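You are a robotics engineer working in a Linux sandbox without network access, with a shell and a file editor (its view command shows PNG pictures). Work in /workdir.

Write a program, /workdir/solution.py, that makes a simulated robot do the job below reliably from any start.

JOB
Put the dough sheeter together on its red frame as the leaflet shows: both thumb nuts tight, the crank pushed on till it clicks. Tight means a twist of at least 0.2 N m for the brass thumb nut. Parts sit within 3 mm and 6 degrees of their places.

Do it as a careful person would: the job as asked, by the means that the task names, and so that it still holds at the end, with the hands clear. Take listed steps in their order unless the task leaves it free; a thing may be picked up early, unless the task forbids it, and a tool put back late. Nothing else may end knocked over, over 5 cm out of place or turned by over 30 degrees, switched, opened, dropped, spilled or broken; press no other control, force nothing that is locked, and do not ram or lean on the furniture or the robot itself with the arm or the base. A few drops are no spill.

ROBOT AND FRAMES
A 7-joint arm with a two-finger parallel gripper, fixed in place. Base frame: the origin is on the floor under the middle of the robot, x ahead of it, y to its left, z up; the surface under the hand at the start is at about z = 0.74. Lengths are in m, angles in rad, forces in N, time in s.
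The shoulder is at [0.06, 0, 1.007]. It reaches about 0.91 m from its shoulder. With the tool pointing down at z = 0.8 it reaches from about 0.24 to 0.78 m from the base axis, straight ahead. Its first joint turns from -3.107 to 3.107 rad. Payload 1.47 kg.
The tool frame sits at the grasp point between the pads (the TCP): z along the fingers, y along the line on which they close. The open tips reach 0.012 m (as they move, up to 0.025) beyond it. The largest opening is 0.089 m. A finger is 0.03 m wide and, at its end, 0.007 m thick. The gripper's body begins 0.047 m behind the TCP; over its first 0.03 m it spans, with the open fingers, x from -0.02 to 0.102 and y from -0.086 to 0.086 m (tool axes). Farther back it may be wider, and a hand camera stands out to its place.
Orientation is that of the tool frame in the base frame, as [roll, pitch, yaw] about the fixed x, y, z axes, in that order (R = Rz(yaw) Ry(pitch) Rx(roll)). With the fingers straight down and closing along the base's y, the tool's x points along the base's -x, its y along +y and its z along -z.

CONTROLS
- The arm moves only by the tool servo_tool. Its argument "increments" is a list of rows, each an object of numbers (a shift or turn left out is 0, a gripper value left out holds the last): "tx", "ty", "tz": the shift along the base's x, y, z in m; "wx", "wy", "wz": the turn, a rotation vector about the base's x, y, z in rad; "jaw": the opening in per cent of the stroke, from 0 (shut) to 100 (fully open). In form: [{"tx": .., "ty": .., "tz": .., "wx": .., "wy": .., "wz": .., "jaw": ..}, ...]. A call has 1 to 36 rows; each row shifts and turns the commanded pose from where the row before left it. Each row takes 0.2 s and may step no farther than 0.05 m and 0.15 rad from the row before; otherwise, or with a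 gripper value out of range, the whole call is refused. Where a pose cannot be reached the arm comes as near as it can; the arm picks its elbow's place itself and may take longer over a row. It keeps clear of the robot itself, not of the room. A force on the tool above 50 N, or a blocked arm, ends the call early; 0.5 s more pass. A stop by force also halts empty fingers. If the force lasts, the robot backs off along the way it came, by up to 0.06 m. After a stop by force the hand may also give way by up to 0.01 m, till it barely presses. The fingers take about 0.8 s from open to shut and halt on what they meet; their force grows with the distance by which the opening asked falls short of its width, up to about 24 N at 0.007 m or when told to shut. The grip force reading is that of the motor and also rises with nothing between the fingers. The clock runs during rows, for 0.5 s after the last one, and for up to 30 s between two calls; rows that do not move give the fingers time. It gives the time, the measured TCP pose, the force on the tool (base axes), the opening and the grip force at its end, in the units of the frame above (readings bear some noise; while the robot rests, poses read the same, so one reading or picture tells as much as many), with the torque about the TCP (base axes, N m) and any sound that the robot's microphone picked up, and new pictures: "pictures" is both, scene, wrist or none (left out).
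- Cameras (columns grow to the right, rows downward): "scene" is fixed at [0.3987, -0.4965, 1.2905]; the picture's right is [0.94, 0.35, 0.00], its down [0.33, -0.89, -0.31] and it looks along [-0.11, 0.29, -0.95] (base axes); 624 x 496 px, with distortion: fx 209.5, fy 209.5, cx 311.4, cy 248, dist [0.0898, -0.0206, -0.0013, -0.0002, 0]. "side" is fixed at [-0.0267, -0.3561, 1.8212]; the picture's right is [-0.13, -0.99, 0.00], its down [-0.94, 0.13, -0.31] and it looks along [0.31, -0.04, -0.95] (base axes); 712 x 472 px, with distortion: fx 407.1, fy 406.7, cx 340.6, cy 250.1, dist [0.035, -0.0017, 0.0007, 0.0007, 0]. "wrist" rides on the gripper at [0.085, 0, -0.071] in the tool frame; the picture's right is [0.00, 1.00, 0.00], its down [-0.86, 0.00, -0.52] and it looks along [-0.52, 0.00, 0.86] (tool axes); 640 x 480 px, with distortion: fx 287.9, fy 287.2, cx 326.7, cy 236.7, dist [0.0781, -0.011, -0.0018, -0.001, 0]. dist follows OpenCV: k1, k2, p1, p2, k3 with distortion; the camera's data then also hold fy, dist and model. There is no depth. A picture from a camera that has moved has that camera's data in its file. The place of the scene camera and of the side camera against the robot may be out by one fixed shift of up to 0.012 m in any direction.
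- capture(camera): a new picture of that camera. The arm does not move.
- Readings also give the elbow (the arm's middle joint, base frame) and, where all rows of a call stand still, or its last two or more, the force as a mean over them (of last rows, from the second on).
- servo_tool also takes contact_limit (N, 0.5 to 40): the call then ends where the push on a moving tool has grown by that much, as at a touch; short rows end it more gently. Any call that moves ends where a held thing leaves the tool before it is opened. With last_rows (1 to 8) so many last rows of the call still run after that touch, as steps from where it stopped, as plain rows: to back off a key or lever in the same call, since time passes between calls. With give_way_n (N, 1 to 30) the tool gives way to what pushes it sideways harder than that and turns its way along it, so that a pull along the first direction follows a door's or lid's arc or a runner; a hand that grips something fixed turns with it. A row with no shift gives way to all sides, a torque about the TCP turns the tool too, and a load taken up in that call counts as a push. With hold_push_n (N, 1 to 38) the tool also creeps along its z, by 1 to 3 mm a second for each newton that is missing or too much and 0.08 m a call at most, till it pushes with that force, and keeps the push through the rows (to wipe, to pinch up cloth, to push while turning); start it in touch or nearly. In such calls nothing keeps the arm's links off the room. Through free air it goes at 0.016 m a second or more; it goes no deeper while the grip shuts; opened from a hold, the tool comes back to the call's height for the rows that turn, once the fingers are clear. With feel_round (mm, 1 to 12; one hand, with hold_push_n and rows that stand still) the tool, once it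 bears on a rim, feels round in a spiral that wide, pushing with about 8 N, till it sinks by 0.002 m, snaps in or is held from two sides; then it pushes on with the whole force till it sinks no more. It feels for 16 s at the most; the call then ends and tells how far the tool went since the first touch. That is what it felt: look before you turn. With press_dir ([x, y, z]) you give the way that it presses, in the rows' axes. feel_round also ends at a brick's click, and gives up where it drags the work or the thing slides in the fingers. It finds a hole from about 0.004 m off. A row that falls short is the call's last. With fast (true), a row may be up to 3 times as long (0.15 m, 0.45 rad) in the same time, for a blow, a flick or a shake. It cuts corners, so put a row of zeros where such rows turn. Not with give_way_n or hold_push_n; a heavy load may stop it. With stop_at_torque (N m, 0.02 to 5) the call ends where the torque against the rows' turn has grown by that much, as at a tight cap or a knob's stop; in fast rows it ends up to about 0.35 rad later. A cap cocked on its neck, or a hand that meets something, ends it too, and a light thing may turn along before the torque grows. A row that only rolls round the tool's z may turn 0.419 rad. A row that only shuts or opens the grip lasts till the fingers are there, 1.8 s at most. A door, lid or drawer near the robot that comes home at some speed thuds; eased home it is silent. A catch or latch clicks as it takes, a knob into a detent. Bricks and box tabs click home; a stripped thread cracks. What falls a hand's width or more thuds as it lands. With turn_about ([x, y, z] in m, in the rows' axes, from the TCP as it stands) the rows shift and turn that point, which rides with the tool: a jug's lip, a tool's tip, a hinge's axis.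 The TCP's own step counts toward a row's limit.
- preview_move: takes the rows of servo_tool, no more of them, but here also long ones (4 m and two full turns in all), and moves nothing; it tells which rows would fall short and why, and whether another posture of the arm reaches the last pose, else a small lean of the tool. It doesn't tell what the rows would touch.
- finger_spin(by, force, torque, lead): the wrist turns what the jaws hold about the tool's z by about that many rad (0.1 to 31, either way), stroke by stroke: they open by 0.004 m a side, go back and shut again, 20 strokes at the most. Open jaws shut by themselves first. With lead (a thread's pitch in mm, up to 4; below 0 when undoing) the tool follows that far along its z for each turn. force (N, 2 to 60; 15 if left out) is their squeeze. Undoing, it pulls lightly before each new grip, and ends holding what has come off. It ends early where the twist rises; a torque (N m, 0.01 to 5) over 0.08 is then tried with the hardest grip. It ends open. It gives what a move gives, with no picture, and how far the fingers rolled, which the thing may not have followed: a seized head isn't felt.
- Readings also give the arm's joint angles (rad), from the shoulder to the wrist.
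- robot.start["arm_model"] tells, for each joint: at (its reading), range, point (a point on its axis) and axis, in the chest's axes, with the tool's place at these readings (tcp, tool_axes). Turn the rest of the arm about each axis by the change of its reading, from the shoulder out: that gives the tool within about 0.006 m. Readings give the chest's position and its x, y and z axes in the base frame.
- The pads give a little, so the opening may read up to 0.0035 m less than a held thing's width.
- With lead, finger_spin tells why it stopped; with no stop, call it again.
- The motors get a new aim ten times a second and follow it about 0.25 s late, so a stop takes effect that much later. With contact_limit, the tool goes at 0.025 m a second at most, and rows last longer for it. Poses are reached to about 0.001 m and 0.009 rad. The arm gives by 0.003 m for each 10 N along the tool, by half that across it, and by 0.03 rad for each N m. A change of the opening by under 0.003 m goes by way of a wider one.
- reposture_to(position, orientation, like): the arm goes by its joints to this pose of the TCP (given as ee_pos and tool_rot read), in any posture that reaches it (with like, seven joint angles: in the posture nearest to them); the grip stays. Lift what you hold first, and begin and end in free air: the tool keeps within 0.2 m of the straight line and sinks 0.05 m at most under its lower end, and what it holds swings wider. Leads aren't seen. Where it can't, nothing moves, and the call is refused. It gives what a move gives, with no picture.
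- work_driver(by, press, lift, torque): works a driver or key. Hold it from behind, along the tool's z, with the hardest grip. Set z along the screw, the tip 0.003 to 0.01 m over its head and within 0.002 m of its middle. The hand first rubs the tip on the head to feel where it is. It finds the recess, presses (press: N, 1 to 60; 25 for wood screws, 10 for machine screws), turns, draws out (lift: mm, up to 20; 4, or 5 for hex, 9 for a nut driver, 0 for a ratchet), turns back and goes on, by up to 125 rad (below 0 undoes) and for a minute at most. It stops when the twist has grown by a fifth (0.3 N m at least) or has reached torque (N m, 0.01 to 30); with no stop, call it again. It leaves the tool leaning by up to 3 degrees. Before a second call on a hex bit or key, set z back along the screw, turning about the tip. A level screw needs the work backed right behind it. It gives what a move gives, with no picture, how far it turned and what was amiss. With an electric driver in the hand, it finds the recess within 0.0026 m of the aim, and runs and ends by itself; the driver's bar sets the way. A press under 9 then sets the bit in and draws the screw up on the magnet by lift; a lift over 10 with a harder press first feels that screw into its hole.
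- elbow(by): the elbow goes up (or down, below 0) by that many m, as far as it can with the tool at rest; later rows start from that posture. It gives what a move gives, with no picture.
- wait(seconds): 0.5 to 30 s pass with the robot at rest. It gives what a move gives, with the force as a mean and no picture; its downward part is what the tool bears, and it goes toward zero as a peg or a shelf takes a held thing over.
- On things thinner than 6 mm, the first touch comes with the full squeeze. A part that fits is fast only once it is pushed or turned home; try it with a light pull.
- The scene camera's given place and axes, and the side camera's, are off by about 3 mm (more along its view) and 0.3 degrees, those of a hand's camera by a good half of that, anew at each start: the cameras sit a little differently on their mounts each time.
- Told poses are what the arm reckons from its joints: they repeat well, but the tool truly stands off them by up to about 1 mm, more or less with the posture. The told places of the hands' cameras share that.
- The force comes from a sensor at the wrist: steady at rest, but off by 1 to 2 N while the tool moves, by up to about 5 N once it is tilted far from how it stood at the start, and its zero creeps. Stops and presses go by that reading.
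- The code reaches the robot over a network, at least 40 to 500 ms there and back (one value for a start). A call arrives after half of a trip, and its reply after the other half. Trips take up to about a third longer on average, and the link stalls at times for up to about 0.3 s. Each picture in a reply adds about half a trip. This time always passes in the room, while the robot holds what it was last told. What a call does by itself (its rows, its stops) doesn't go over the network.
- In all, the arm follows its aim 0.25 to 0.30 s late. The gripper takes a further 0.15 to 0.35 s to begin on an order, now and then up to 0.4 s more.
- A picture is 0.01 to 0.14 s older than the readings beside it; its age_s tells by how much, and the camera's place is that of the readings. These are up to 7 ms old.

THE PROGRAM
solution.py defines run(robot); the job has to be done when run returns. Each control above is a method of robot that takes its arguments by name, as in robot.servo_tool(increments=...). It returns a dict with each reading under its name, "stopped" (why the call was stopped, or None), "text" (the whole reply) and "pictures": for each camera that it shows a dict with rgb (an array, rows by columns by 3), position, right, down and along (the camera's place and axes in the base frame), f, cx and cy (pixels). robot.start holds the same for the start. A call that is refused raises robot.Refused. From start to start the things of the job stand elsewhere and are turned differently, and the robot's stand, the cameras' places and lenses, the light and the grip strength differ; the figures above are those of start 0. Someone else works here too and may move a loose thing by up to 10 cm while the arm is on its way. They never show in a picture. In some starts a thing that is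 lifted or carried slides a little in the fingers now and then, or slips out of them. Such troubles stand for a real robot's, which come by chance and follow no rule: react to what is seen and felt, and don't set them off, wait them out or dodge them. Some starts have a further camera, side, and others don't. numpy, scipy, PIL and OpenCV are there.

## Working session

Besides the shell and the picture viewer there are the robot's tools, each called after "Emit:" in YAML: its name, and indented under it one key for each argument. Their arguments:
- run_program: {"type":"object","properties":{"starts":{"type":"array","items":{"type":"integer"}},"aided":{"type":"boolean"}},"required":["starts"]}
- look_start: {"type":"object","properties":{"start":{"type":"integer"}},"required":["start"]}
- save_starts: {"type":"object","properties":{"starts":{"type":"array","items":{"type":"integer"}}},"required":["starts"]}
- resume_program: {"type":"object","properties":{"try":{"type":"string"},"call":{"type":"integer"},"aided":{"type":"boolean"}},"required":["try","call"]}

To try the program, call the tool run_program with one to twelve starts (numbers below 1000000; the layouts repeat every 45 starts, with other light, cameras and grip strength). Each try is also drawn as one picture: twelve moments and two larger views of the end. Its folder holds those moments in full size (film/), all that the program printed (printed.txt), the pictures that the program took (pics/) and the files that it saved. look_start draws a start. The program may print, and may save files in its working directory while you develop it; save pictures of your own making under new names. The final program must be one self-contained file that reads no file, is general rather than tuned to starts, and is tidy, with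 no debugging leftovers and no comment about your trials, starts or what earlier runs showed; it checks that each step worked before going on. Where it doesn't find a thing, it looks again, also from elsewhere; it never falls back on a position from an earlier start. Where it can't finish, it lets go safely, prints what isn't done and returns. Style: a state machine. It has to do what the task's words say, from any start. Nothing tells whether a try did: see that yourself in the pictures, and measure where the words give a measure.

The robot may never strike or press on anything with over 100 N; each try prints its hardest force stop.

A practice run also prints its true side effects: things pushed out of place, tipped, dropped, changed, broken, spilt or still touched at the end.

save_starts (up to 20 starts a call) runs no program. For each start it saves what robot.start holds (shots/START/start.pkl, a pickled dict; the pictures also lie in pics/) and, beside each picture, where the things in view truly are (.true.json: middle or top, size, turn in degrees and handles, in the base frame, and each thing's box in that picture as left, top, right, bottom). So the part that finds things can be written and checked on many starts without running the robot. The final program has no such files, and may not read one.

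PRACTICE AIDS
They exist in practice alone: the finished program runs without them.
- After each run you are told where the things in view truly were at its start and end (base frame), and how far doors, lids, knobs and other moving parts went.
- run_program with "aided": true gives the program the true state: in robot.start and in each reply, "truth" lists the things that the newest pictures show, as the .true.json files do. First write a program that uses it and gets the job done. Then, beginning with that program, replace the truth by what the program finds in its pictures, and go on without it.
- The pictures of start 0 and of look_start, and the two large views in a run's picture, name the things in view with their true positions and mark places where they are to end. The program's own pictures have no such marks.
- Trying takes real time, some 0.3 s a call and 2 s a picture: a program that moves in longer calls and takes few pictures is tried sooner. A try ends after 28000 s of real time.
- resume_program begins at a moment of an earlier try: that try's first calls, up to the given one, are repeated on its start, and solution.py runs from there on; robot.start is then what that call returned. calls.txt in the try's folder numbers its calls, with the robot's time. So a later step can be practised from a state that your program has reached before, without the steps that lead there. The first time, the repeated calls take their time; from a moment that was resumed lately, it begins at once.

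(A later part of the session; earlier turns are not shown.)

```bash
cd /workdir; cat src/h_job.py | head -420
```

```text
# ---------------------------------------------------------------- the job

MOST_SETBACKS = 9
CLEAR_HEIGHT = TABLE_Z + 0.19
THREAD_PITCH_MM = 1.0
NUT_TORQUE, NUT_TIGHT = 0.35, 0.25
NUT_TO_TOOL, NUT_OPENING = 0.0317, 0.038
# The way of a part's leading corner into its pockets: outward along and across the frame and up (mm), with its two leans.
LEAN_IN = [((-2.2, -2.0, 10.0), 0.06, 0.09), ((-2.2, -2.0, 2.8), 0.06, 0.09), ((0.8, -2.0, 2.8), 0.06, 0.09),
           ((0.8, -2.0, 2.8), 0.0, 0.09), ((0.3, 1.2, 2.8), 0.0, 0.09), ((0.3, 1.2, 2.8), 0.0, 0.0),
           ((0.0, 0.0, 2.8), 0.0, 0.0)]

Missing = collections.namedtuple("Missing", "kind near fallen")


class Step:
    """A step of the leaflet: a kind of part, its seats in frame axes, and how far out of a seat it meets a rim."""

    def __init__(self, kind, seats, entry):
        self.kind, self.seats, self.entry = kind, list(seats), entry


def on_both_sides(seat):
    return [seat, HALF_TURN @ seat]


def leaflet_steps():
    return [Step(TRAY, [shift(z=0.0118)], 0.0066),
            Step(WHITE, on_both_sides(shift(0.08, 0, 0.0438)), 0.0722),
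            Step(DRIVE, [shift(z=0.0633)], 0.009),
            Step(BLUE, on_both_sides(shift(0.08, 0, 0.0638)), 0.0522),
            Step(IDLER, [shift(z=0.0948)], 0.009),
            Step(WHITE, on_both_sides(shift(0.08, 0, 0.1153) @ UPSIDE_DOWN), 0.0207),
            Step(FEED, on_both_sides(shift(0, 0.0501, 0.0118)), 0.0066),
            Step(BRIDGE, [shift(z=0.116)], 0.0236),
            Step(NUT, on_both_sides(shift(0.08, -0.023, 0.1238)), 0.0158),
            Step(CRANK, [shift(0.0996, 0, 0.0633) @ ON_END], 0.0158)]


class Job:
    """The state machine: each state is a method that gives the next state."""

    def __init__(self, robot):
        self.arm = Arm(robot)
        self.steps = leaflet_steps()
        self.scene = self.planner = self.frame = None
        self.part = self.plan = self.place = self.held = None
        self.setbacks = self.misfits = self.searches = 0
        self.missing = self.pending = self.nut_centre = None
        self.frame_seen = False

    def run(self):
        state = self.survey
        while state:
            state = self.advance(state)

    def advance(self, state):
        try:
            return state()
        except (Trouble, self.arm.robot.Refused) as trouble:
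            print(f"{self.step.kind.name}, {state.__name__}: {trouble}")
            self.setbacks += 1
            if state in (self.give_up, self.finish):
                return self.finish if state == self.give_up else None
            return self.recover if self.setbacks <= MOST_SETBACKS + 2 else self.give_up

    @property
    def step(self):
        return self.steps[0]

    # ------------------------------------------------------------ moving and looking

    def lookout(self, bearing, distance, height, tilt, spin=0.0):
        """A tool pose so far from the shoulder, leaning out so that the camera looks down."""
        turned = shift(*self.arm.chain.shoulder[:2]) @ rot_z(bearing)
        return turned @ shift(distance, 0, height) @ rot_y(-tilt) @ rot_z(spin) @ DOWN

    def shapes(self, opening=0.0):
        """What moves with the tool, each with its pose in tool axes."""
        if self.held is None:
            return [(fingers_at(max(self.arm.opening, opening)), np.eye(4)), (HAND_BODY, np.eye(4))]
        return [(fingers_at(self.arm.opening), np.eye(4)), (HAND_BODY, np.eye(4)), (self.part.shape, self.held)]

    def obstacles(self):
        return self.planner.obstacles(None if self.held is None else self.part)

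    def travel(self, target, opening=None, picture=False):
        """Goes clear of all things to a point straight above the target, or to the target itself."""
        shapes, obstacles = self.shapes(opening or 0.0), self.obstacles()
        path = self.planner.route(self.arm.tool, target, shapes, obstacles)
        if path is None:
            raise Trouble("no clear way for the hand")
        if self.held is not None:
            path = self.planner.lowered(path, self.arm.tool, target, shapes, obstacles)
        self.move(path, opening=opening, still=1, picture=picture)
        self.arm.raise_elbow()

    def swing_in(self, target):
        """Folds the arm beside the frame, where it has room, then swings it in to a pose close to the robot."""
        arm, shoulder, shapes = self.arm, self.arm.chain.shoulder, self.shapes()
        things = self.scene.placed(but=self.part)
        for turn, skew in itertools.product((0.7, -0.7, 1.0, -1.0, 1.3, -1.3), (0.0, 0.3, -0.3, 0.55, -0.55)):
            arc = [swung(moved(target, 0.005 * UP), shoulder, angle) for angle in np.linspace(turn, 0, 12)]
            outward = unit((arc[0][:3, 3] - shoulder) * [1, 1, 0])
            above = self.lookout(heading(outward), 0.42, 1.07, 0.0)
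            beside = moved(swung(arc[0], arc[0][:3, 3], skew), 0.05 * (outward + UP))
            (upright, folded, last), reached = arm.chain.solve([above, beside, target])
            if (reached.all() and abs(folded[4]) < 2.85 and abs(folded[4] - last[4]) < 1.5
                    and self.planner.clear(arm.chain.forward(np.linspace(upright, folded, 16))[0], shapes, things, 0.03)
                    and self.planner.clear(arc, shapes, things, 0.008)):
                self.travel(above)
                arm.reposture(beside)
                self.note("swing", turn, skew, arm.joints, twist_of(inv(beside) @ arm.tool) * 1000)
                if np.linalg.norm((arm.tool - beside)[:3, 3]) < 0.02:
                    self.move(arc + [target], step=0.02, still=1, picture=True)
                    return
        raise Trouble("the arm finds no way to fold")

    def move(self, poses, **options):
        """A move that nothing should stop."""
        stopped = self.arm.follow(poses, **options)
        if stopped:
            raise Trouble(stopped)
        miss = twist_of(inv(poses[-1]) @ self.arm.tool)
        if np.linalg.norm(miss[:3]) > 0.008 or np.linalg.norm(miss[3:]) > 0.06:
            raise Trouble("the arm fell short")

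    def look_from(self, target, opening=None):
        self.travel(target, opening, picture=True)
        return self.arm.view()

    def look_round(self, spot, height=0.95):
        """Pictures of a spot of the table from three sides."""
        offset = (spot - self.arm.chain.shoulder)[:2]
        distance = np.clip(np.linalg.norm(offset), 0.3, 0.62)
        spins = np.array([1.9, 0.0, -1.9]) * (1 if self.arm.joints[6] < 0 else -1)
        views = []
        for spin in spins:
            for tilt, rise in ((0.0, 0.0), (0.0, 0.06), (0.2, 0.12)):
                target = self.lookout(heading(offset), distance, height + rise, tilt, spin)
                if self.planner.clear([target], self.shapes(FULL_OPENING), self.obstacles(), 0.02):
                    views.append(self.look_from(target, FULL_OPENING if self.held is None else None))
                    break
        return views

    def sweep(self, turn=0.0):
        """Pictures of all that is in reach: a near row, then a far row on the way back."""
        arm, views = self.arm, []
        side = 1 if heading(arm.tool[:3, 3]) > 0 else -1
        row = [self.lookout(side * np.radians(bearing) + turn, 0.53, 1.1, 0.45) for bearing in (70, 42, 14, -14, -42, -70)]
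        row += [self.lookout(side * np.radians(bearing) + turn, 0.7, 1.14, 0.8) for bearing in (-66, -33, 0, 33, 66)]
        arm.follow([moved(arm.tool, max(0, 1.1 - arm.tool[2, 3]) * UP)], opening=FULL_OPENING)
        for target in row:
            arm.reposture(target)
            arm.follow([target], still=1, picture=True)
            views.append(arm.view())
        arm.reposture(self.lookout(heading(arm.tool[:3, 3]), 0.5, 1.1, 0.2))
        return views

    def see_held(self, view):
        """Measures how the part sits in the fingers; it may have slid or turned between the pads."""
        shape, tool, start = self.part.shape, view.tool, view.tool @ self.held
        blockers = self.scene.blockers(self.part, apply(start, shape.middle))
        pads = tool @ shift(z=0.018)
        ray = apply(inv(pads), view.eye)
        sight = pads @ rot_y(np.arctan2(ray[0], ray[2]))
        expected = 0.85 * view.support(shape, start, blockers).amount + 1

        def slide(T):
            """The move from start across the line of sight, along it (which hardly shows) and about the pads."""
            return np.abs(twist_of(inv(sight) @ T @ inv(start) @ sight))[[0, 2, 4]]

        def settle(T, depth, turn):
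            prior = spread((0.001, 0.0005, depth), (0.004, turn, 0.004), inv(sight) @ T)
            T = fit(shape, T, [view], prior, blockers, (4, 3, 2, 2, 1.5, 1.5))
            rating, _, amount = view.support(shape, T, blockers)
            return rating * min(1.0, amount / expected), T

        kept = settle(start, 0.00005, 0.001)
        results = [kept] if slide(kept[1])[0] < 0.0015 else []
        for reach, turn in ((0.008, 12), (0.012 + 0.6 * shape.radius, 60)):
            starts = [pads @ rot_y(angle) @ inv(pads) @ start for angle in np.radians(np.arange(-turn, turn + 1, 3))]
            found = scan(shape, starts, [view], grid_of(reach, 0.001, tool[:3, [0, 2]].T), 0.001, None, blockers)
            for rating, T in (settle(T, 0.002, 0.05) for T in [start] + [T for _, T in found[:3]]):
                results.append((rating - min(0.24, 0.05 + slide(T) @ (0, 0.5 / shape.radius, 0.25)), T))
            rating, T = max(results, key=first)
            if rating > 0.24:
                break
        self.note("held", rating, twist_of(inv(pads) @ T @ inv(start) @ pads) * 1000, np.array([r[0] for r in results]))
        self.part.pose = T if rating > 0.1 else start
        self.held = inv(tool) @ self.part.pose

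    def see_frame(self, views):
        """Measures the frame's pose afresh, as far as it shows."""
        shape, start, blockers = self.frame.shape, self.frame.pose, self.scene.blockers(self.frame)
        steady = fit(shape, start, views, spread((3e-4, 3e-4, 2e-4), (5e-4, 5e-4, 1e-3)), blockers, (4, 3, 2, 2, 1.5, 1.5))
        rating, _, amount = backing(shape, steady, views, blockers)
        self.note("frame", rating, amount, twist_of(inv(start) @ steady) * 1000)
        if amount < 40:
            return
        pushed = fit(shape, start, views, level_freedom(start), blockers, (12, 8, 6, 4, 3, 2, 1.5, 1.5))
        pushed_rating = backing(shape, pushed, views, blockers).rating
        if max(rating, pushed_rating) < 0.17:
            self.frame_seen = False
            raise Trouble("the frame does not show where it stood")
        self.set_frame(pushed if pushed_rating > rating + 0.07 else steady)

    def set_frame(self, place):
        """The fitted parts go with the frame."""
        self.frame.pose, self.frame_seen = place, True
        for thing in self.scene.things:
            if thing.seat is not None:
                thing.pose = place @ thing.seat

    # ------------------------------------------------------------ where the held part is going

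    def goals(self, seats):
        return [Goal(self.frame.pose @ seat @ turn, 0.0, seat @ turn)
                for seat in seats for turn in LOOK_ALIKES[self.step.kind]]

    def alike_goals(self, goal):
        if goal.seat is not None:
            return self.goals(self.step.seats)
        return [goal._replace(pose=goal.pose @ turn) for turn in LOOK_ALIKES[self.part.kind]]

    @property
    def goal(self):
        goal = self.place.goal
        return goal if goal.seat is None else goal._replace(pose=self.frame.pose @ goal.seat)

    @property
    def out(self):
        return way_out(self.goal)

    def target(self, height):
        """The tool's pose with the held part so far out of its goal."""
        return moved(self.goal.pose @ inv(self.held), height * self.out)

    def height(self):
        """How far the held part still is out of its goal."""
        return (self.arm.tool[:3, 3] - self.target(0)[:3, 3]) @ self.out

    def miss(self):
        return twist_of(inv(self.goal.pose) @ self.arm.tool @ self.held) * 1000

    # ------------------------------------------------------------ states: finding and taking a part

    def survey(self):
        """Finds the frame, the parts and whatever else stands on the table."""
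        self.searches += 1
        views = self.sweep(0.15 * (self.searches - 1))
        scene = self.scene = Scene(views)
        self.planner = Planner(self.arm.chain, scene)
        if not scene.search(FRAME, 1, views, least=0.2):
            if self.searches < 3:
                return self.survey
            print("the frame is nowhere to be seen")
            return self.finish
        self.frame = scene.things[0]
        scene.find_leaflet(views, self.frame.middle)
        views += self.look_round(self.frame.middle)
        self.arm.match_readings(views)
        place, self.arm.camera_error = calibrate(FRAME.shape, self.frame.pose, views)
        self.set_frame(place)
        for view in views:
            view.pose = view.told @ self.arm.camera_error
        for turn in (0.25, -0.25, None):
            if scene.find_parts(views) or turn is None:
                break
            views += self.sweep(turn)
            scene.map_table(views)
        self.searches = 0
        return self.choose_crank_side

    def choose_crank_side(self):
        """The frame is alike at both ends; the crank goes where the hand has more room."""
        crank, seat = Thing(CRANK, np.eye(4)), self.steps[-1].seats[0]
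        staying = [(t.shape, t.pose) for t in self.scene.things if t.kind in (FRAME, LEAFLET, REST, TIN)]
        costs = []
        for turn in (STRAIGHT, HALF_TURN):
            goal = Goal(self.frame.pose @ turn @ seat, 0.0, seat)
            places = [(tilt_of(grasp.pose), self.planner.placing(crank, grasp, [goal], others=staying))
                      for grasp in GRASPS[CRANK] if tilt_of(grasp.pose) < MOST_TILT]
            costs.append(min([place.cost + 5 * tilt ** 2 for tilt, place in places if place], default=np.inf))
        self.note("sides", np.array(costs))
        if costs[1] < costs[0]:
            self.frame.pose = self.frame.pose @ HALF_TURN
        return self.choose

    def choose(self):
        """Picks the next part and its grasp; only where nothing else works may the fingers brush its neighbours."""
        planner = self.planner
        if self.setbacks > MOST_SETBACKS or not any(step.seats for step in self.steps):
            return self.finish
        if not self.step.seats:
            self.steps.pop(0)
            if self.step.kind is BRIDGE:
                return self.review
        parts = self.scene.loose(self.step.kind)
        if self.part in parts:
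            parts = [self.part]
        parts = [part for part in parts if part.pose[2, 2] * self.step.seats[0][2, 2] > 0] or parts
        if not parts:
            return self.find
        for planner.squeeze in (0.0, 0.003):
            self.part, self.plan = planner.best_plan(parts, self.goals(self.step.seats))
            if self.plan:
                return self.approach
        self.lose(fallen=True)
        raise Trouble("the hand finds no way to take it")

    def review(self):
        """Looks the frame over before the bridge hides it."""
        self.see_frame(self.look_round(self.frame.middle, 0.97))
        return self.choose

    def lose(self, fallen):
        """Takes the present part off the list of known things, to be looked for."""
        self.scene.things.remove(self.part)
        self.missing = Missing(self.part.kind, self.missing.near if self.missing else self.part.middle, fallen)
        self.part = self.held = self.pending = None

    def find(self):
        """Looks for a part round the spot where it was last, then over the whole table."""
        scene, self.searches = self.scene, self.searches + 1
        kind, near, fallen = self.missing or Missing(self.step.kind, None, False)
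        if self.searches > 5:
            print(f"the {kind.name} is nowhere to be seen where the hand can take it")
            return self.finish
        if near is not None and self.searches % 2:
            views = self.look_round(near, 0.92 + 0.01 * self.searches)
        else:
            views, near = self.sweep(0.2 * (-1) ** (self.searches // 2)), None
        scene.map_table(views)
        if fallen and near is not None:
            scene.refresh(views, near)
        known = len(scene.things)
        if not fallen and kind in (DRIVE, IDLER):
            scene.find_rollers([kind], views)
        elif not fallen:
            scene.search(kind, 1, views, least=0.33)
        if len(scene.things) == known:
            rating, place = scene.search_fallen(kind, views, near)
            self.note("fallen", rating, place is not None and twist_of(place))
            if rating < (0.33 if self.searches < 3 else 0.25):
                if near is None and rating > 0.15:
                    self.missing = Missing(kind, apply(place, kind.shape.middle), fallen)
                return self.find
            scene.add(kind, place)
        self.part = scene.things[-1]
        self.part.disturbed = True
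        return self.choose

    def hover(self):
        """Goes to just above the planned grasp."""
        pick = self.plan.pick
        top = apply(self.part.pose, self.part.shape.corners)[:, 2].max()
        target = moved(pick.tool, (top + 0.035 - lowest(fingers_at(pick.opening), pick.tool)) * UP)
        self.travel(target, pick.opening)
        self.move([target], still=1, picture=True)

    def approach(self):
        """Looks at the part from just above its grasp."""
        part, pick = self.part, self.plan.pick
        self.hover()
        view = self.arm.view()
        rating, place = self.scene.look_closely(part, view)
        self.note("look", rating, twist_of(inv(part.pose) @ place) * 1000)
        if rating < 0.23:
            self.lose(fallen=part.disturbed)
            raise Trouble("it is not where it was")
        turned_over = place[2, :3] @ part.pose[2, :3] < 0.9
        part.pose, self.missing, self.searches = place, None, 0
        if part.kind is DRIVE:
            rating, part.pose = self.scene.long_end(part, [view])
            for other in self.scene.loose(IDLER) if rating < 0.05 else []:
                part.pose, other.pose = other.pose, part.pose
                raise Trouble("this is the short roller")
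        plan = self.planner.transfer(part, part.pose, self.alike_goals(self.plan.place.goal))
        if turned_over or not plan:
            self.part = None
            raise Trouble("it lies otherwise than it seemed")
        self.plan = plan
        change = twist_of(inv(pick.tool) @ plan.pick.tool)
        if np.linalg.norm(change[:3]) > 0.02 or np.linalg.norm(change[3:]) > 0.3:
            self.hover()
        return self.grasp

    def grasp(self):
        arm, pick, grasp = self.arm, self.plan.pick, self.plan.grasp
        self.planner.spurned.append(grasp)
        self.move([moved(pick.tool, (arm.tool[2, 3] - pick.tool[2, 3] - 0.02) * UP)], opening=pick.opening)
        self.move([pick.tool], step=0.005, contact_limit=8)
        arm.set_opening(0)
        if not self.holding():
            arm.set_opening(pick.opening)
            raise Trouble("the fingers did not close on the part")
        self.held = inv(grasp.pose)
        self.held[[0, 2], 3] += (inv(arm.tool) @ pick.tool)[[0, 2], 3]
        self.place, self.misfits = self.plan.place, 0
        self.move([moved(arm.tool, 0.01 * UP), moved(arm.tool, 0.04 * UP)], step=[0.005, 0.015], still=1, picture=True)
        return self.carry

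    def holding(self):
        width = self.plan.grasp.width
        return max(0.0004, width - 0.005) < self.arm.opening < width + 0.003

    # ------------------------------------------------------------ states: putting it in place

    def carry(self):
        """Takes the part to its goal, or to a free spot where it no longer sits well in the fingers."""
        part, planner = self.part, self.planner
        if not self.holding():
            raise Trouble("it left the fingers")
        self.see_held(self.arm.view())
        grasp = Grasp(inv(self.held), self.plan.grasp.width, 0.0)
        goals = self.alike_goals(self.goal)
        slide = twist_of(self.held @ self.plan.grasp.pose)
```

```bash
cd /workdir; sed -n 420,690p src/h_job.py
```

```text
        slide = twist_of(self.held @ self.plan.grasp.pose)
        if self.misfits >= 2:
            place = None
        elif self.misfits == 0 and np.linalg.norm(slide[:3]) < 0.002 and np.linalg.norm(slide[3:]) < 0.03:
            place = self.place
        else:
            place = planner.placing(part, grasp, goals, slack=0.002)
        for spot in [] if place else planner.free_spots(part):
            place = place or planner.placing(part, grasp, planner.stages(part.kind, spot, LOOK_ALIKES[part.kind]),
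                                             slack=0.007)
        if not place:
            raise Trouble("there is no place for it as it is held")
        self.place = place
        staging = self.goal.seat is None
        target = self.target(0.03 if staging else self.step.entry + (0.01 if self.out is UP else 0.015))
        if self.out is not UP and self.arm.chain.solve([target])[0][0, 3] > FOLDED:
            self.swing_in(target)
        else:
            self.travel(target, picture=True)
        return self.set_down if staging else self.align

    def set_down(self):
        """Puts the part on the table, to be taken afresh."""
        self.see_held(self.arm.view())
        self.arm.follow([self.target(0.006), self.target(-0.004)], step=[0.005, 0.001], contact_limit=3)
        if not self.holding() or self.height() > (0.008 if self.misfits <= 2 else 0.028):
            self.scene.mark_taken(apply(self.goal.pose, self.part.shape.middle))
            self.misfits = 2
            raise Trouble("it did not reach the table")
        return self.release

    def align(self):
        arm = self.arm
        for _ in range(3):
            view = arm.view()
            self.see_held(view)
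            self.see_frame([view])
            target = self.target(self.step.entry + 0.005)
            near = np.linalg.norm((target - arm.tool)[:3, 3]) < 0.02
            self.note("miss", self.miss())
            self.move([target], step=0.005, still=1, picture=not near, contact_limit=8)
            if near:
                break
        ways = {TRAY: self.lean_in, FEED: self.lean_in, NUT: self.start_nut, CRANK: self.push_on}
        return ways.get(self.part.kind, self.insert)

    def lower(self, heights, steps, limit=6):
        """Brings the part toward its seat till it touches."""
        give = 3 + 5 * float(ramp(tilt_of(self.arm.tool), 0.45, 0.7))
        self.arm.follow([self.target(height) for height in heights], step=steps, contact_limit=limit, give_way_n=give)
        self.note("lower", self.miss())
        if not self.holding():
            raise Trouble("it left the fingers")

    def feel(self, push):
        """Feels round on a rim for the way in, then eases the push."""
        for options in (dict(hold_push_n=push, feel_round=3), dict(hold_push_n=1)):
            self.arm.follow([], still=4, press_dir=(-self.out).tolist(), **options)
            self.note("felt", self.miss())

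    def insert(self):
        entry = self.step.entry
        self.lower([entry + 0.002, entry - 0.003, 0.003, -0.003], [0.005, 0.001, 0.005, 0.001])
        if 0.003 < self.height() < entry + 0.005:
            self.feel(8)
        if self.height() > np.clip(entry / 3, 0.003, 0.007):
            raise Trouble("it did not reach its seat")
        return self.release

    def lean_in(self):
        """Sets a feed table into its pockets corner first, or the tray end first, so that the rims guide it."""
        tool = inv(self.held)
        if self.part.kind is TRAY:
            near, outer = -np.sign(tool[0, 0]), 0.0
        else:
            near, outer = np.sign(tool[0, 3]) or 1.0, -np.sign((inv(self.goal.pose) @ self.frame.pose)[1, 3])
        corner = shift(*self.part.shape.high[:2] * [near, outer])
        self.arm.follow([self.goal.pose @ corner @ pose(np.multiply(offset, MM) * [near, outer, 1],
                                                        (-outer * across, near * along, 0)) @ inv(self.held @ corner)
                         for offset, along, across in LEAN_IN], step=0.002, contact_limit=8)
        self.note("leant", self.miss())
        self.lower([-0.003], 0.001)
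        if self.height() > 0.003:
            raise Trouble("it did not reach its seat")
        return self.release

    def start_nut(self):
        """Sets the nut on the start of its thread."""
        arm, entry = self.arm, self.step.entry
        self.lower([entry + 0.002, 0.003], [0.003, 0.001], 3)
        if entry - 0.003 < self.height() < entry + 0.005:
            self.feel(5)
        if self.height() > entry - 0.003:
            raise Trouble("it did not go onto its stud")
        self.nut_centre = np.r_[(arm.tool @ self.held)[:2, 3], self.goal.pose[2, 3] + NUT_TO_TOOL]
        arm.set_opening(self.place.opening)
        self.leave_part(self.tighten)
        return self.tighten

    def round_nut(self):
        """The upright tool pose, turned as the tool is now, with the fingers round the nut."""
        return shift(*self.nut_centre) @ rot_z(heading(self.arm.tool[:3, 1]) + np.pi / 2) @ DOWN

    def tighten(self):
        """Turns the nut down its thread till it bears the twist that makes it tight."""
        arm = self.arm
        if np.linalg.norm(arm.tool[:3, 3] - self.nut_centre) > 0.03:
            self.travel(moved(self.round_nut(), 0.04 * UP), self.place.opening)
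        self.move([moved(self.round_nut(), 0.003 * UP)], step=0.003, still=1, contact_limit=6)
        for _ in range(7):
            stopped = arm.spin(by=20, lead=THREAD_PITCH_MM, torque=NUT_TORQUE)
            if "rose to the torque" in (stopped or "") or self.twist_borne() >= NUT_TIGHT:
                self.pending = self.check
                self.withdraw()
                return self.check
        self.setbacks += 2
        raise Trouble("it does not get tight")

    def twist_borne(self):
        """Turns the nut on a little with the hardest grip, and measures the twist that this takes."""
        arm = self.arm
        arm.set_opening(NUT_OPENING)
        start = self.round_nut() @ rot_z(-arm.joints[6])
        self.move([start @ rot_z(share * arm.joints[6]) for share in (1, 0.5, 0)], step=0.003, contact_limit=6)
        arm.raise_elbow()
        unloaded = arm.twist
        arm.set_opening(0)
        if not self.holding():
            raise Trouble("the fingers did not close on the nut")
        stopped = arm.follow([arm.tool @ rot_z(angle) for angle in np.arange(1, 17) * 0.05],
                             stop_at_torque=max(0.1, NUT_TORQUE + unloaded - arm.twist))
        twist = NUT_TORQUE if "torque grew" in (stopped or "") else arm.twist - unloaded
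        self.note("spun", np.array([twist, 0, 0]) * 100)
        arm.set_opening(NUT_OPENING)
        return twist

    def push_on(self):
        """Pushes the crank onto the roller's end till it clicks."""
        entry, self.arm.sounds = self.step.entry, ""
        self.lower([entry + 0.002, -0.004], [0.003, 0.001], 5)
        if not self.clicked() and 0.004 < self.height() < entry + 0.005:
            self.feel(6)
        for limit in (8, 15):
            if not self.clicked() and self.height() < entry - 0.003:
                self.lower([-0.006], 0.001, limit)
        if not self.clicked() and not self.holds_fast():
            raise Trouble("it did not click")
        return self.release

    def clicked(self):
        return self.height() < 0.004 and any(sound in self.arm.sounds for sound in ("snap", "click"))

    def holds_fast(self):
        """Tries the part with a light pull."""
        return self.height() < 0.003 and self.arm.follow([self.target(0.008)], step=0.001, contact_limit=3) is not None

    def leave_part(self, pending):
        """From now on the part counts as standing at its goal, and the work goes on with the pending state."""
        self.part.pose, self.part.seat, self.part.disturbed = self.goal.pose, self.goal.seat, True
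        self.held, self.pending = None, pending
        self.planner.spurned.clear()

    def withdraw(self):
        self.move([moved(self.arm.tool, length * self.out) for length in (0.01, 0.04)], step=[0.005, 0.015])
        self.arm.rise_to(CLEAR_HEIGHT)

    def release(self):
        self.arm.follow([], still=3, give_way_n=2)
        self.arm.set_opening(self.place.opening)
        self.leave_part(None if self.goal.seat is None else self.tick_off if self.part.kind is CRANK else self.check)
        self.withdraw()
        return self.pending or self.choose

    def sitting(self, part, views, play, lead):
        """How well the pictures bear out the part in its seat; and a pose beyond play from it, if that has a lead."""
        blockers, out = self.scene.blockers(part), way_out(Goal(part.pose, 0.0, part.seat))
        seated = backing(part.shape, fit(part.shape, part.pose, views, spread(0.001, 0.02), blockers), views, blockers)
        others = [fit(part.shape, moved(part.pose, height * out), views, spread(0.003, 0.1), blockers, (5, 4, 3, 2, 2, 1.5))
                  for height in np.arange(0, self.step.entry + 0.004, 0.004)]
        rating, other = max(((backing(part.shape, T, views, blockers).rating, T) for T in others), key=first)
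        offset, turn = apply(other, part.shape.middle) - part.middle, rotvec_of(inv(part.pose) @ other)
        self.note("check", np.array([seated.rating, rating]), np.r_[offset, turn] * 1000, seated.amount)
        astray = np.linalg.norm(offset) > play or np.linalg.norm(turn) > 0.1
        return seated.rating, other if astray and rating > max(0.25, seated.rating + lead) else None

    def check(self):
        """Sees that the part sits in its seat, from several sides where one picture leaves a doubt."""
        part, views = self.part, [self.arm.view()]
        self.see_frame(views)
        rating, other = self.sitting(part, views, 0.0022, -0.02)
        if rating < 0.25 or other is not None:
            rating, other = self.sitting(part, views + self.look_round(part.middle, 0.97), 0.0027, 0.04)
        if part.kind is NUT:
            if other is not None:
                self.pending = self.tighten
                raise Trouble("it is not down on the bridge")
        elif other is not None:
            part.pose, part.seat, self.pending = other, None, None
            raise Trouble("it does not sit in its seat")
        elif rating < 0.12:
            self.lose(fallen=True)
            raise Trouble("it does not show in its seat")
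        return self.tick_off

    def tick_off(self):
        seats = self.step.seats
        seats.pop(int(np.argmin([np.linalg.norm((self.part.seat - seat)[:2, 3]) for seat in seats])))
        self.setbacks, self.pending = 0, None
        return self.choose

    def finish(self):
        """Says what is left undone, and lifts the hand clear."""
        left = [f"{len(step.seats)} x {step.kind.name}" for step in self.steps if step.seats]
        print("not done: " + ", ".join(left) if left else "the sheeter is put together")
        self.arm.rise_to(TABLE_Z + 0.3)
        return None

    # ------------------------------------------------------------ states: after a setback

    def recover(self):
        """Gets the hand clear, then takes the work up again from what is known."""
        arm = self.arm
        if self.held is not None:
            self.part.pose = arm.tool @ self.held
            if self.holding():
                self.misfits += 1 if self.setbacks <= MOST_SETBACKS else 2
                arm.follow([moved(arm.tool, np.clip(self.step.entry + 0.008 - self.height(), 0, 0.1) * self.out)], step=0.005)
            else:
                back = np.subtract(arm.earlier["ee_pos"], arm.reply["ee_pos"])
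                self.part.pose = moved(self.part.pose, back * min(1.0, 0.06 / (np.linalg.norm(back) + MM)))
                self.lose(fallen=True)
        if self.held is None and self.plan and arm.opening < self.plan.pick.opening - 0.004:
            arm.set_opening(self.plan.grasp.width + 0.008)
        arm.rise_to(CLEAR_HEIGHT, 0.015)
        arm.straighten()
        if not self.frame_seen:
            return self.find_frame if self.frame else self.survey
        if self.held is not None:
            return self.carry
        if self.setbacks > MOST_SETBACKS:
            return self.finish
        return self.pending or (self.find if self.missing else self.choose)

    def find_frame(self):
        frame, scene = self.frame, self.scene
        views = self.look_round(frame.middle, 1.0)
        everything, scene.things = scene.things, [t for t in scene.things if t.seat is None and t is not frame]
        yaws = np.radians(np.arange(-45, 46, 3))
        rating, place = scene.match(FRAME, frame.middle, views, [frame.lying], 0.13, yaws)
        scene.things = everything
        if rating < 0.15:
            raise Trouble("the frame does not show")
        self.set_frame(place)
        return self.recover

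    def give_up(self):
        """Lowers what is still held till it rests on something, and opens the fingers."""
        if self.held is not None:
            self.arm.follow([moved(self.arm.tool, (TABLE_Z - self.arm.tool[2, 3]) * UP)], step=0.005, contact_limit=3)
            self.arm.set_opening(self.arm.opening + 0.008)
        return self.finish


def run(robot):
    Job(robot).run()
```

```bash
cd /workdir; cat src/e_scene.py
```

```text
# ---------------------------------------------------------------- the things on the table

STRAIGHT, ACROSS, HALF_TURN = np.eye(4), rot_z(np.pi / 2), rot_z(np.pi)
UPSIDE_DOWN, ON_SIDE, ON_END = rot_x(np.pi), rot_x(np.pi / 2), rot_y(np.pi / 2)
NOTCH_OVER = shift(z=0.02) @ UPSIDE_DOWN


class Kind:
    """What a sort of thing looks like, and how it lies: as laid out (usual), or after a fall (tumbled)."""

    def __init__(self, name, solids, tint, spacing=2.0, period=np.pi, turns=(STRAIGHT,), tumbles=(), raised=0.0):
        self.name, self.shape, self.tint, self.period = name, Shape(solids, spacing), tint, period
        self.usual = [shift(z=raised) @ self.lying(turn) for turn in turns]
        self.tumbled = [self.lying(turn) for turn in (*turns, *tumbles)]

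    def lying(self, turn):
        """The pose, so turned, that lies on the table with its middle over the origin."""
        corners = apply(turn, self.shape.corners)
        low, high = corners.min(axis=0), corners.max(axis=0)
        return shift(*(-(low + high)[:2] / 2), TABLE_Z - low[2]) @ turn

    def span_of_yaws(self, lying):
        """How far the thing, lying so, can be turned before it looks the same again."""
        return max(0.0, self.period - 0.01) if abs(lying[2, 2]) > 0.99 else 2 * np.pi

    def freedom(self, shifts, turns):
        """Prior weights for the thing lying anyhow; a roller's turn about its own axis does not show."""
        return spread(shifts, (0.001 if self in (DRIVE, IDLER) else turns, turns, turns))


FRAME = Kind("frame", frame_solids(), "red")
LEAFLET = Kind("leaflet", leaflet_solids(), "any", 5, 2 * np.pi)
REST = Kind("roller rest", rest_solids(), "brown")
TIN = Kind("tin", [rod(2, (0, 0), [(0, 90), (110, 90)], 48)], "green", 5, 0.0)
TRAY = Kind("crumb tray", tray_solids(), "yellow", tumbles=(UPSIDE_DOWN, ON_SIDE, ON_END))
WHITE = Kind("white block", block_solids(20, False), "any", 1, turns=(STRAIGHT, UPSIDE_DOWN), tumbles=(ON_SIDE, ON_END))
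BLUE = Kind("blue block", block_solids(31.5, True), "blue", 1, tumbles=(ON_SIDE, ON_END))
DRIVE = Kind("long drive roller", roller_solids(True), "any", period=2 * np.pi, raised=0.0077)
IDLER = Kind("short roller", roller_solids(False), "any", raised=0.0077)
FEED = Kind("feed table", table_solids(), "any", tumbles=(UPSIDE_DOWN, ON_SIDE, ON_END))
BRIDGE = Kind("top bridge", bridge_solids(), "red", tumbles=(UPSIDE_DOWN, rot_x(2.4)))
NUT = Kind("thumb nut", nut_solids(), "yellow", 1, 0.0, tumbles=(UPSIDE_DOWN, ON_SIDE, rot_x(1.0)))
CRANK = Kind("crank", crank_solids(), "any", 1.5, 2 * np.pi, tumbles=(ON_SIDE, inv(ON_SIDE), ON_END))
DRIVE_END = Shape([rod(0, (0, 0), [(90, 5), (99.6, 5)], 24), roller_solids(True)[-1]], 1)


class Thing:
    """A thing's pose in the base frame and, once it is fitted, its seat on the frame."""

    def __init__(self, kind, place):
        self.kind, self.shape, self.pose = kind, kind.shape, place
        self.seat, self.disturbed = None, False

    @property
    def middle(self):
        return apply(self.pose, self.shape.middle)

    @property
    def lying(self):
        """The pose, brought with its middle over the origin."""
        return shift(*-self.middle[:2]) @ self.pose


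class Scene:
    """What is known to stand where, and the search for it in pictures."""

    def __init__(self, views):
        self.things, self.log = [], []
        self.chroma = np.median(np.vstack([v.chroma[(blur(v.steepness, 3) < 4) & v.clear][::20] for v in views]), axis=0)
        self.top, self.bare = np.zeros((2, *MAP_SIZE[::-1]), np.uint8)
        self.map_table(views)

    def merged(self, views, images, z):
        """The mean of the views' images on the table's map."""
        seen = sum(view.from_above(view.clear, z) for view in views)
        return sum(view.from_above(image, z) for view, image in zip(views, images)) / np.maximum(seen, 1)

    def map_table(self, views):
        """Adds the wide stretches of bare surface to the known table top."""
        bare = self.merged(views, [view.tint("bare", self.chroma) for view in views], TABLE_Z) > 0.6
        bare = cv2.morphologyEx(bare.astype(np.uint8), cv2.MORPH_OPEN, disc(5))
        _, labels, stats, _ = cv2.connectedComponentsWithStats(bare, connectivity=4)
        wide = np.isin(labels, 1 + np.flatnonzero(stats[1:, 4] * MAP_CELL ** 2 > 0.04))
        self.bare[wide] = 1
        if wide.any():
            cv2.fillConvexPoly(self.top, cv2.convexHull(cv2.findNonZero(self.top | wide)), 1)

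    def mark_taken(self, spot):
        cv2.circle(self.bare, ((spot[:2] - MAP_CORNER) / MAP_CELL).astype(int).tolist(), 15, 0, -1)

    def placed(self, but=None):
        return [(t.shape, t.pose) for t in self.things if t is not but]

    def blockers(self, thing=None, middle=None):
        """The other things near enough to hide some of this one."""
        middle = thing.middle if middle is None else middle
        return [(t.shape, t.pose) for t in self.things
                if t is not thing and np.linalg.norm(t.middle - middle) < t.shape.radius + 0.18]

    def seeds(self, kind, views, level, most):
        """Spots where the kind's colour gathers and no known thing accounts for it."""
        images = []
        for view in views:
            image = view.tint(kind.tint, self.chroma)
            for thing in self.things:
                mask = view.silhouette(thing.shape, thing.pose, 4)
                if thing.kind.tint not in ("any", kind.tint):
                    mask &= cv2.dilate(view.tint(thing.kind.tint, self.chroma), disc(2)) + view.dark > 0.2
                    mask |= view.silhouette(thing.shape, thing.pose, 4) & ~view.silhouette(thing.shape, thing.pose)
                image[mask] = 0
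            images.append(image)
        width = np.sort(kind.shape.high - kind.shape.low)[1:].mean() / 3.5
        cue = self.merged(views, images, level)
        top = cv2.dilate(self.top, disc(1 if kind.tint == "any" else 10))
        cue = (blur(cue * top, width / MAP_CELL) - 0.8 * blur(cue, 2.5 * width / MAP_CELL)) * top
        rows, columns = np.nonzero((cue == cv2.dilate(cue, disc(3))) & (cue > 0.08))
        order = np.argsort(-cue[rows, columns])[:most]
        return MAP_CORNER + np.c_[columns[order], rows[order]] * MAP_CELL

    def rating(self, kind, T, views, blockers):
        """How well the pictures bear out such a thing at T: about 0 by chance, up to 0.9."""
        total, shown = 0.0, 0.3
        for view in views:
            edges, share, _ = view.support(kind.shape, T, blockers)
            pixels = view.pixels(apply(T, kind.shape.inner))
            pixels = pixels[view.at(view.clear, pixels)]
            colour = view.at(view.tint(kind.tint, self.chroma), pixels).mean() - 0.5 if len(pixels) else 0.0
            total, shown = total + share * (edges + 0.4 * colour), shown + share
        return total / shown

    def match(self, kind, spot, views, lyings, span=None, yaws=None):
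        """The best (rating, pose) for a further thing of this kind round a spot of the table."""
        shape, middle = kind.shape, np.r_[spot[:2], TABLE_Z + 0.02]
        views = [view for view in views if view.covers(middle, shape.radius)]
        views = sorted(views, key=lambda view: np.linalg.norm(view.pixels(middle) - view.centre))[:3]
        step = float(np.clip(shape.radius / 25, 0.0015, 0.006))
        given = yaws is not None
        if not given:
            yaws = np.linspace(0, 2 * np.pi, 2 * round(np.pi * shape.radius / step / 1.7), endpoint=False)
        tints = [view.tint(kind.tint, self.chroma) for view in views]
        blockers = self.blockers(middle=middle)
        results = [(-np.inf, -1.0, np.eye(4))]
        for lying in lyings:
            grid = grid_of(span or 0.005 + 0.4 * shape.radius, step)
            for other, place in blockers:
                centres = grid + apply(shift(*spot[:2]) @ lying, shape.middle)
                grid = grid[other.depth(apply(inv(place), centres)) < 0]
            if not views or len(grid) == 0:
                continue
            starts = [shift(*spot[:2]) @ rot_z(yaw) @ lying for yaw in yaws if yaw <= kind.span_of_yaws(lying) or given]
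            for _, T in scan(shape, starts, views, grid, step, tints)[:3]:
                reach = max(2.0, step * views[0].focal[0] / np.linalg.norm(views[0].eye - middle))
                T = fit(shape, T, views, level_freedom(T), blockers, (reach, reach, 2, 1.5, 1.5))
                supports = [view.support(shape, T, blockers) for view in views]
                results.append((sum(s.rating * s.amount for s in supports), self.rating(kind, T, views, blockers), T))
        top = max(rating for _, rating, _ in results)
        return max((item for item in results if item[1] > top - 0.15), key=first)[1:]

    def look_closely(self, part, view):
        """The best (rating, pose) for a known part in a close picture; a disturbed one may lie any way up."""
        kind, lyings = part.kind, [part.lying]
        if kind is WHITE and abs(part.pose[2, 2]) > 0.99:
            lyings.append(part.lying @ NOTCH_OVER)
        level = shift(z=lowest(part.shape, part.pose) - TABLE_Z)
        tumbled = [level @ lying for lying in kind.tumbled] if part.disturbed else []
        self.things.remove(part)
        unturned = self.match(kind, part.middle, [view], lyings, 0.008, np.radians(np.arange(-9, 10, 3)))
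        turned = self.match(kind, part.middle, [view], lyings + tumbled, 0.015 if tumbled else 0.008)
        self.things.append(part)
        return unturned if unturned[0] > turned[0] - 0.05 else turned

    def search(self, kind, count, views, least):
        """Adds up to count further things of this kind, and gives them."""
        lyings = kind.usual
        level = apply(lyings[0], kind.shape.inner)[:, 2].mean()
        found, tried, spare, reach = [], {}, 3, 0.5
        depth = 0.005 if kind in (REST, DRIVE, IDLER) else 0.0
        while len(found) < count:
            for spot in self.seeds(kind, views, level, count + spare):
                if all(np.linalg.norm(spot - other) > 0.006 for other in tried):
                    tried[tuple(spot)] = self.match(kind, spot, views, lyings, 0.005 + reach * kind.shape.radius)
            good = {spot: rating for spot, (rating, T) in tried.items()
                    if rating > least and self.has_room(kind, T, depth) and self.on_table(kind, T)}
            if spare < 10 and max(good.values(), default=0) < 0.45:
                spare, reach, tried = 10, 0.8, {}
            elif good:
                self.log.append((kind, sorted(good.values())[::-1]))
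                found.append(self.add(kind, tried.pop(max(good, key=good.get))[1]))
            else:
                break
        return found

    def has_room(self, kind, T, depth):
        """Whether such a thing at T would stand clear of the known ones, but for this depth."""
        return not any(gap(kind.shape, T, thing.shape, thing.pose) < -depth or thing.kind is kind
                       and np.linalg.norm(apply(T, kind.shape.middle) - thing.middle) < 0.015 for thing in self.things)

    def on_table(self, kind, T):
        """Whether a thing with no colour of its own lies inside the table's edge, which can look much like it."""
        cells = ((apply(T, kind.shape.inner)[:, :2] - MAP_CORNER) / MAP_CELL).astype(int)
        columns, rows = np.clip(cells, 0, np.subtract(MAP_SIZE, 1)).T
        return kind.tint != "any" or self.top[rows, columns].mean() > 0.9

    def buried(self, kind, T):
        """The share of such a thing at T that would lie inside known ones."""
        points = apply(T, kind.shape.inner)
        return np.any([t.shape.depth(apply(inv(t.pose), points)) > 0 for t in self.things], axis=0).mean()

    def refresh(self, views, near):
        """Follows the loose things round a spot, where a falling part may have nudged them."""
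        for thing in self.things[1:]:
            if thing.seat is None and thing.kind is not LEAFLET and (
                    np.linalg.norm((thing.middle - near)[:2]) < thing.shape.radius + 0.1):
                index = self.things.index(thing)
                del self.things[index]
                rating, place = self.match(thing.kind, thing.middle, views, [thing.lying], 0.02,
                                           np.radians(np.arange(-21, 22, 3)))
                blockers = self.blockers(thing)
                if rating > max(0.3, self.rating(thing.kind, thing.pose, views, blockers) + 0.08):
                    thing.pose = place
                self.things.insert(index, thing)

    def levels(self, spot):
        """The heights over the table of the surfaces at a spot on which something could lie."""
        heights = np.arange(0.0005, 0.17, 0.001)
        points = np.c_[np.tile(spot[:2], (len(heights), 1)), TABLE_Z + heights]
        solid = np.any([t.shape.depth(apply(inv(t.pose), points)) > -0.0005 for t in self.things], axis=0)
        return [heights[n] - 0.0005 for n in range(len(heights) - 15)
                if (n == 0 or solid[n - 1]) and not solid[n:n + 15].any()]

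    def judged(self, kind, T, views):
        """The rating for a fallen thing at T, less where little of it would show or it would have no room."""
        if not self.has_room(kind, T, np.inf) or self.buried(kind, T) > 0.2 or lowest(kind.shape, T) < TABLE_Z - 0.003:
            return -1.0
        blockers = self.blockers(middle=apply(T, kind.shape.middle))
        shown = sum(sorted(view.outline(kind.shape, T, blockers).share for view in views)[-2:])
        doubt = 0.3 * ramp(-shown, -1.3, -0.7) + (0.0 if self.has_room(kind, T, 0.002) else 0.1)
        return min(self.rating(kind, T, views, blockers), backing(kind.shape, T, views, blockers).rating + 0.12) - doubt

    def lying_flat(self, kind, views, spots):
        """Likely poses for a thing that lies level at one of the spots."""
        return [self.match(kind, spot, views, [shift(z=level) @ lying for level in self.levels(spot)
                                               for lying in kind.tumbled])[1] for spot in spots]

    def lying_anyhow(self, kind, views, near):
        """Likely poses round a spot for a long thing, which may lean on others or lie high on them."""
        shape, step = kind.shape, 0.006
        rests = [(0, height) for height in np.arange(0, 0.14, 0.012)] + list(itertools.product((12, 24, 36, 50), (0, 0.012)))
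        yaws = np.linspace(0, 2 * np.pi, round(3.7 * shape.radius / step), endpoint=False)
        lyings = [shift(z=height) @ kind.lying(rot_y(np.radians(slope)) @ lying)
                  for slope, height in rests for lying in kind.tumbled]
        starts = [shift(*near[:2]) @ rot_z(yaw) @ lying for lying in lyings for yaw in yaws if yaw <= kind.span_of_yaws(lying)]
        found = scan(shape, starts, views, grid_of(0.11, step), step)
        free = itertools.islice((T for _, T in found if self.buried(kind, T) < 0.3), 20)
        return [fit(shape, T, views, kind.freedom(0.008, 0.15), self.blockers(middle=near), (9, 7, 5, 4)) for T in free]

    def search_fallen(self, kind, views, near):
        """The best (rating, pose) for a thing that lies anyhow, on the table or on other things."""
        def best_of(places):
            results = [(-1.0, None)]
            for T in places:
                blockers = self.blockers(middle=apply(T, kind.shape.middle))
                loose = fit(kind.shape, T, views, kind.freedom(0.005, 0.2), blockers, (5, 4, 3, 3, 2, 2, 1.5, 1.5))
                results += [(self.judged(kind, T, views), T), (self.judged(kind, loose, views) - 0.04, loose)]
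            return max(results, key=first)

        level = TABLE_Z + min(kind.shape.high - kind.shape.low) / 2
        spots = np.vstack([self.seeds(kind, views, level + lift, 5) for lift in (0.0, 0.012)])
        spots = [spot for n, spot in enumerate(spots) if all(np.linalg.norm(spot - other) > 0.008 for other in spots[:n])]
        best = best_of(self.lying_flat(kind, views, spots))
        if best[0] >= 0.38 or near is None or not views:
            return best
        if kind.shape.radius > 0.055:
            return max(best, best_of(self.lying_anyhow(kind, views, near)), key=first)
        spots = near[:2] + grid_of(0.09, 0.008 + 0.55 * kind.shape.radius)[:, :2]
        return max(best, best_of(self.lying_flat(kind, views, spots)), key=first)

    def add(self, kind, place):
        """Lists a thing; the table round it then counts as free of unknown things."""
        self.things.append(Thing(kind, place))
        cells = cv2.convexHull(((apply(place, kind.shape.corners)[:, :2] - MAP_CORNER) / MAP_CELL).astype(np.int32))
        cv2.fillConvexPoly(self.bare, cells, 1)
        cv2.polylines(self.bare, [cells], True, 1, round((0.04 + min(kind.shape.high[2], 0.06)) / MAP_CELL))
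        self.bare &= self.top
        return self.things[-1]

    def loose(self, kind):
        return [thing for thing in self.things if thing.kind is kind and thing.seat is None]

    def find_parts(self, views):
        """Adds what is still unknown of the things laid out; tells whether all parts are known."""
        counts = {TIN: 1, BRIDGE: 1, TRAY: 1, BLUE: 2, NUT: 2, DRIVE: 1, IDLER: 1, REST: 1, FEED: 2, CRANK: 1, WHITE: 4}
        for kind, count in counts.items():
            if kind is DRIVE:
                self.find_rollers([roller for roller in (DRIVE, IDLER) if not self.loose(roller)], views)
            elif kind is not IDLER:
                self.search(kind, count - len(self.loose(kind)), views, least=0.15 if kind in (TIN, REST) else 0.3)
        return all(len(self.loose(kind)) >= count for kind, count in counts.items() if kind not in (TIN, REST))

    def find_leaflet(self, views, beyond):
        """The leaflet stands somewhere beyond this point, seen from the robot."""
        results = []
        for bearing in heading(beyond) + np.radians([-30, -15, 0, 15, 30]):
            spot = beyond[:2] + 0.25 * np.array([np.cos(bearing), np.sin(bearing)])
            results.append(self.match(LEAFLET, spot, views, LEAFLET.usual, 0.12,
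                                      bearing + np.radians(np.arange(-7, 8, 1.75))))
        rating, T = max(results, key=first)
        self.log.append((LEAFLET, [rating]))
        if rating > 0.3:
            self.add(LEAFLET, T)

    def long_end(self, roller, views):
        """The better (rating, pose) for the drive roller's long end at one end of this roller."""
        options = []
        for T in (roller.pose, roller.pose @ HALF_TURN):
            marks = np.array([view.support(DRIVE_END, T, [(IDLER.shape, T)] + self.blockers(roller)) for view in views])
            options.append((marks[:, 0] @ marks[:, 1] / (marks[:, 1].sum() + 0.3), T))
        return max(options, key=first)

    def find_rollers(self, wanted, views):
        """Finds rollers by their bodies, then tells the long one by its end."""
        rollers = self.search(IDLER, len(wanted), views, least=0.2)
        if DRIVE in wanted and rollers:
            rating, T, roller = max(((*self.long_end(roller, views), roller) for roller in rollers), key=first)
            self.log.append((DRIVE, [rating]))
            if rating > 0 or len(rollers) == len(wanted):
                self.things.remove(roller)
                self.add(DRIVE, T)
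```

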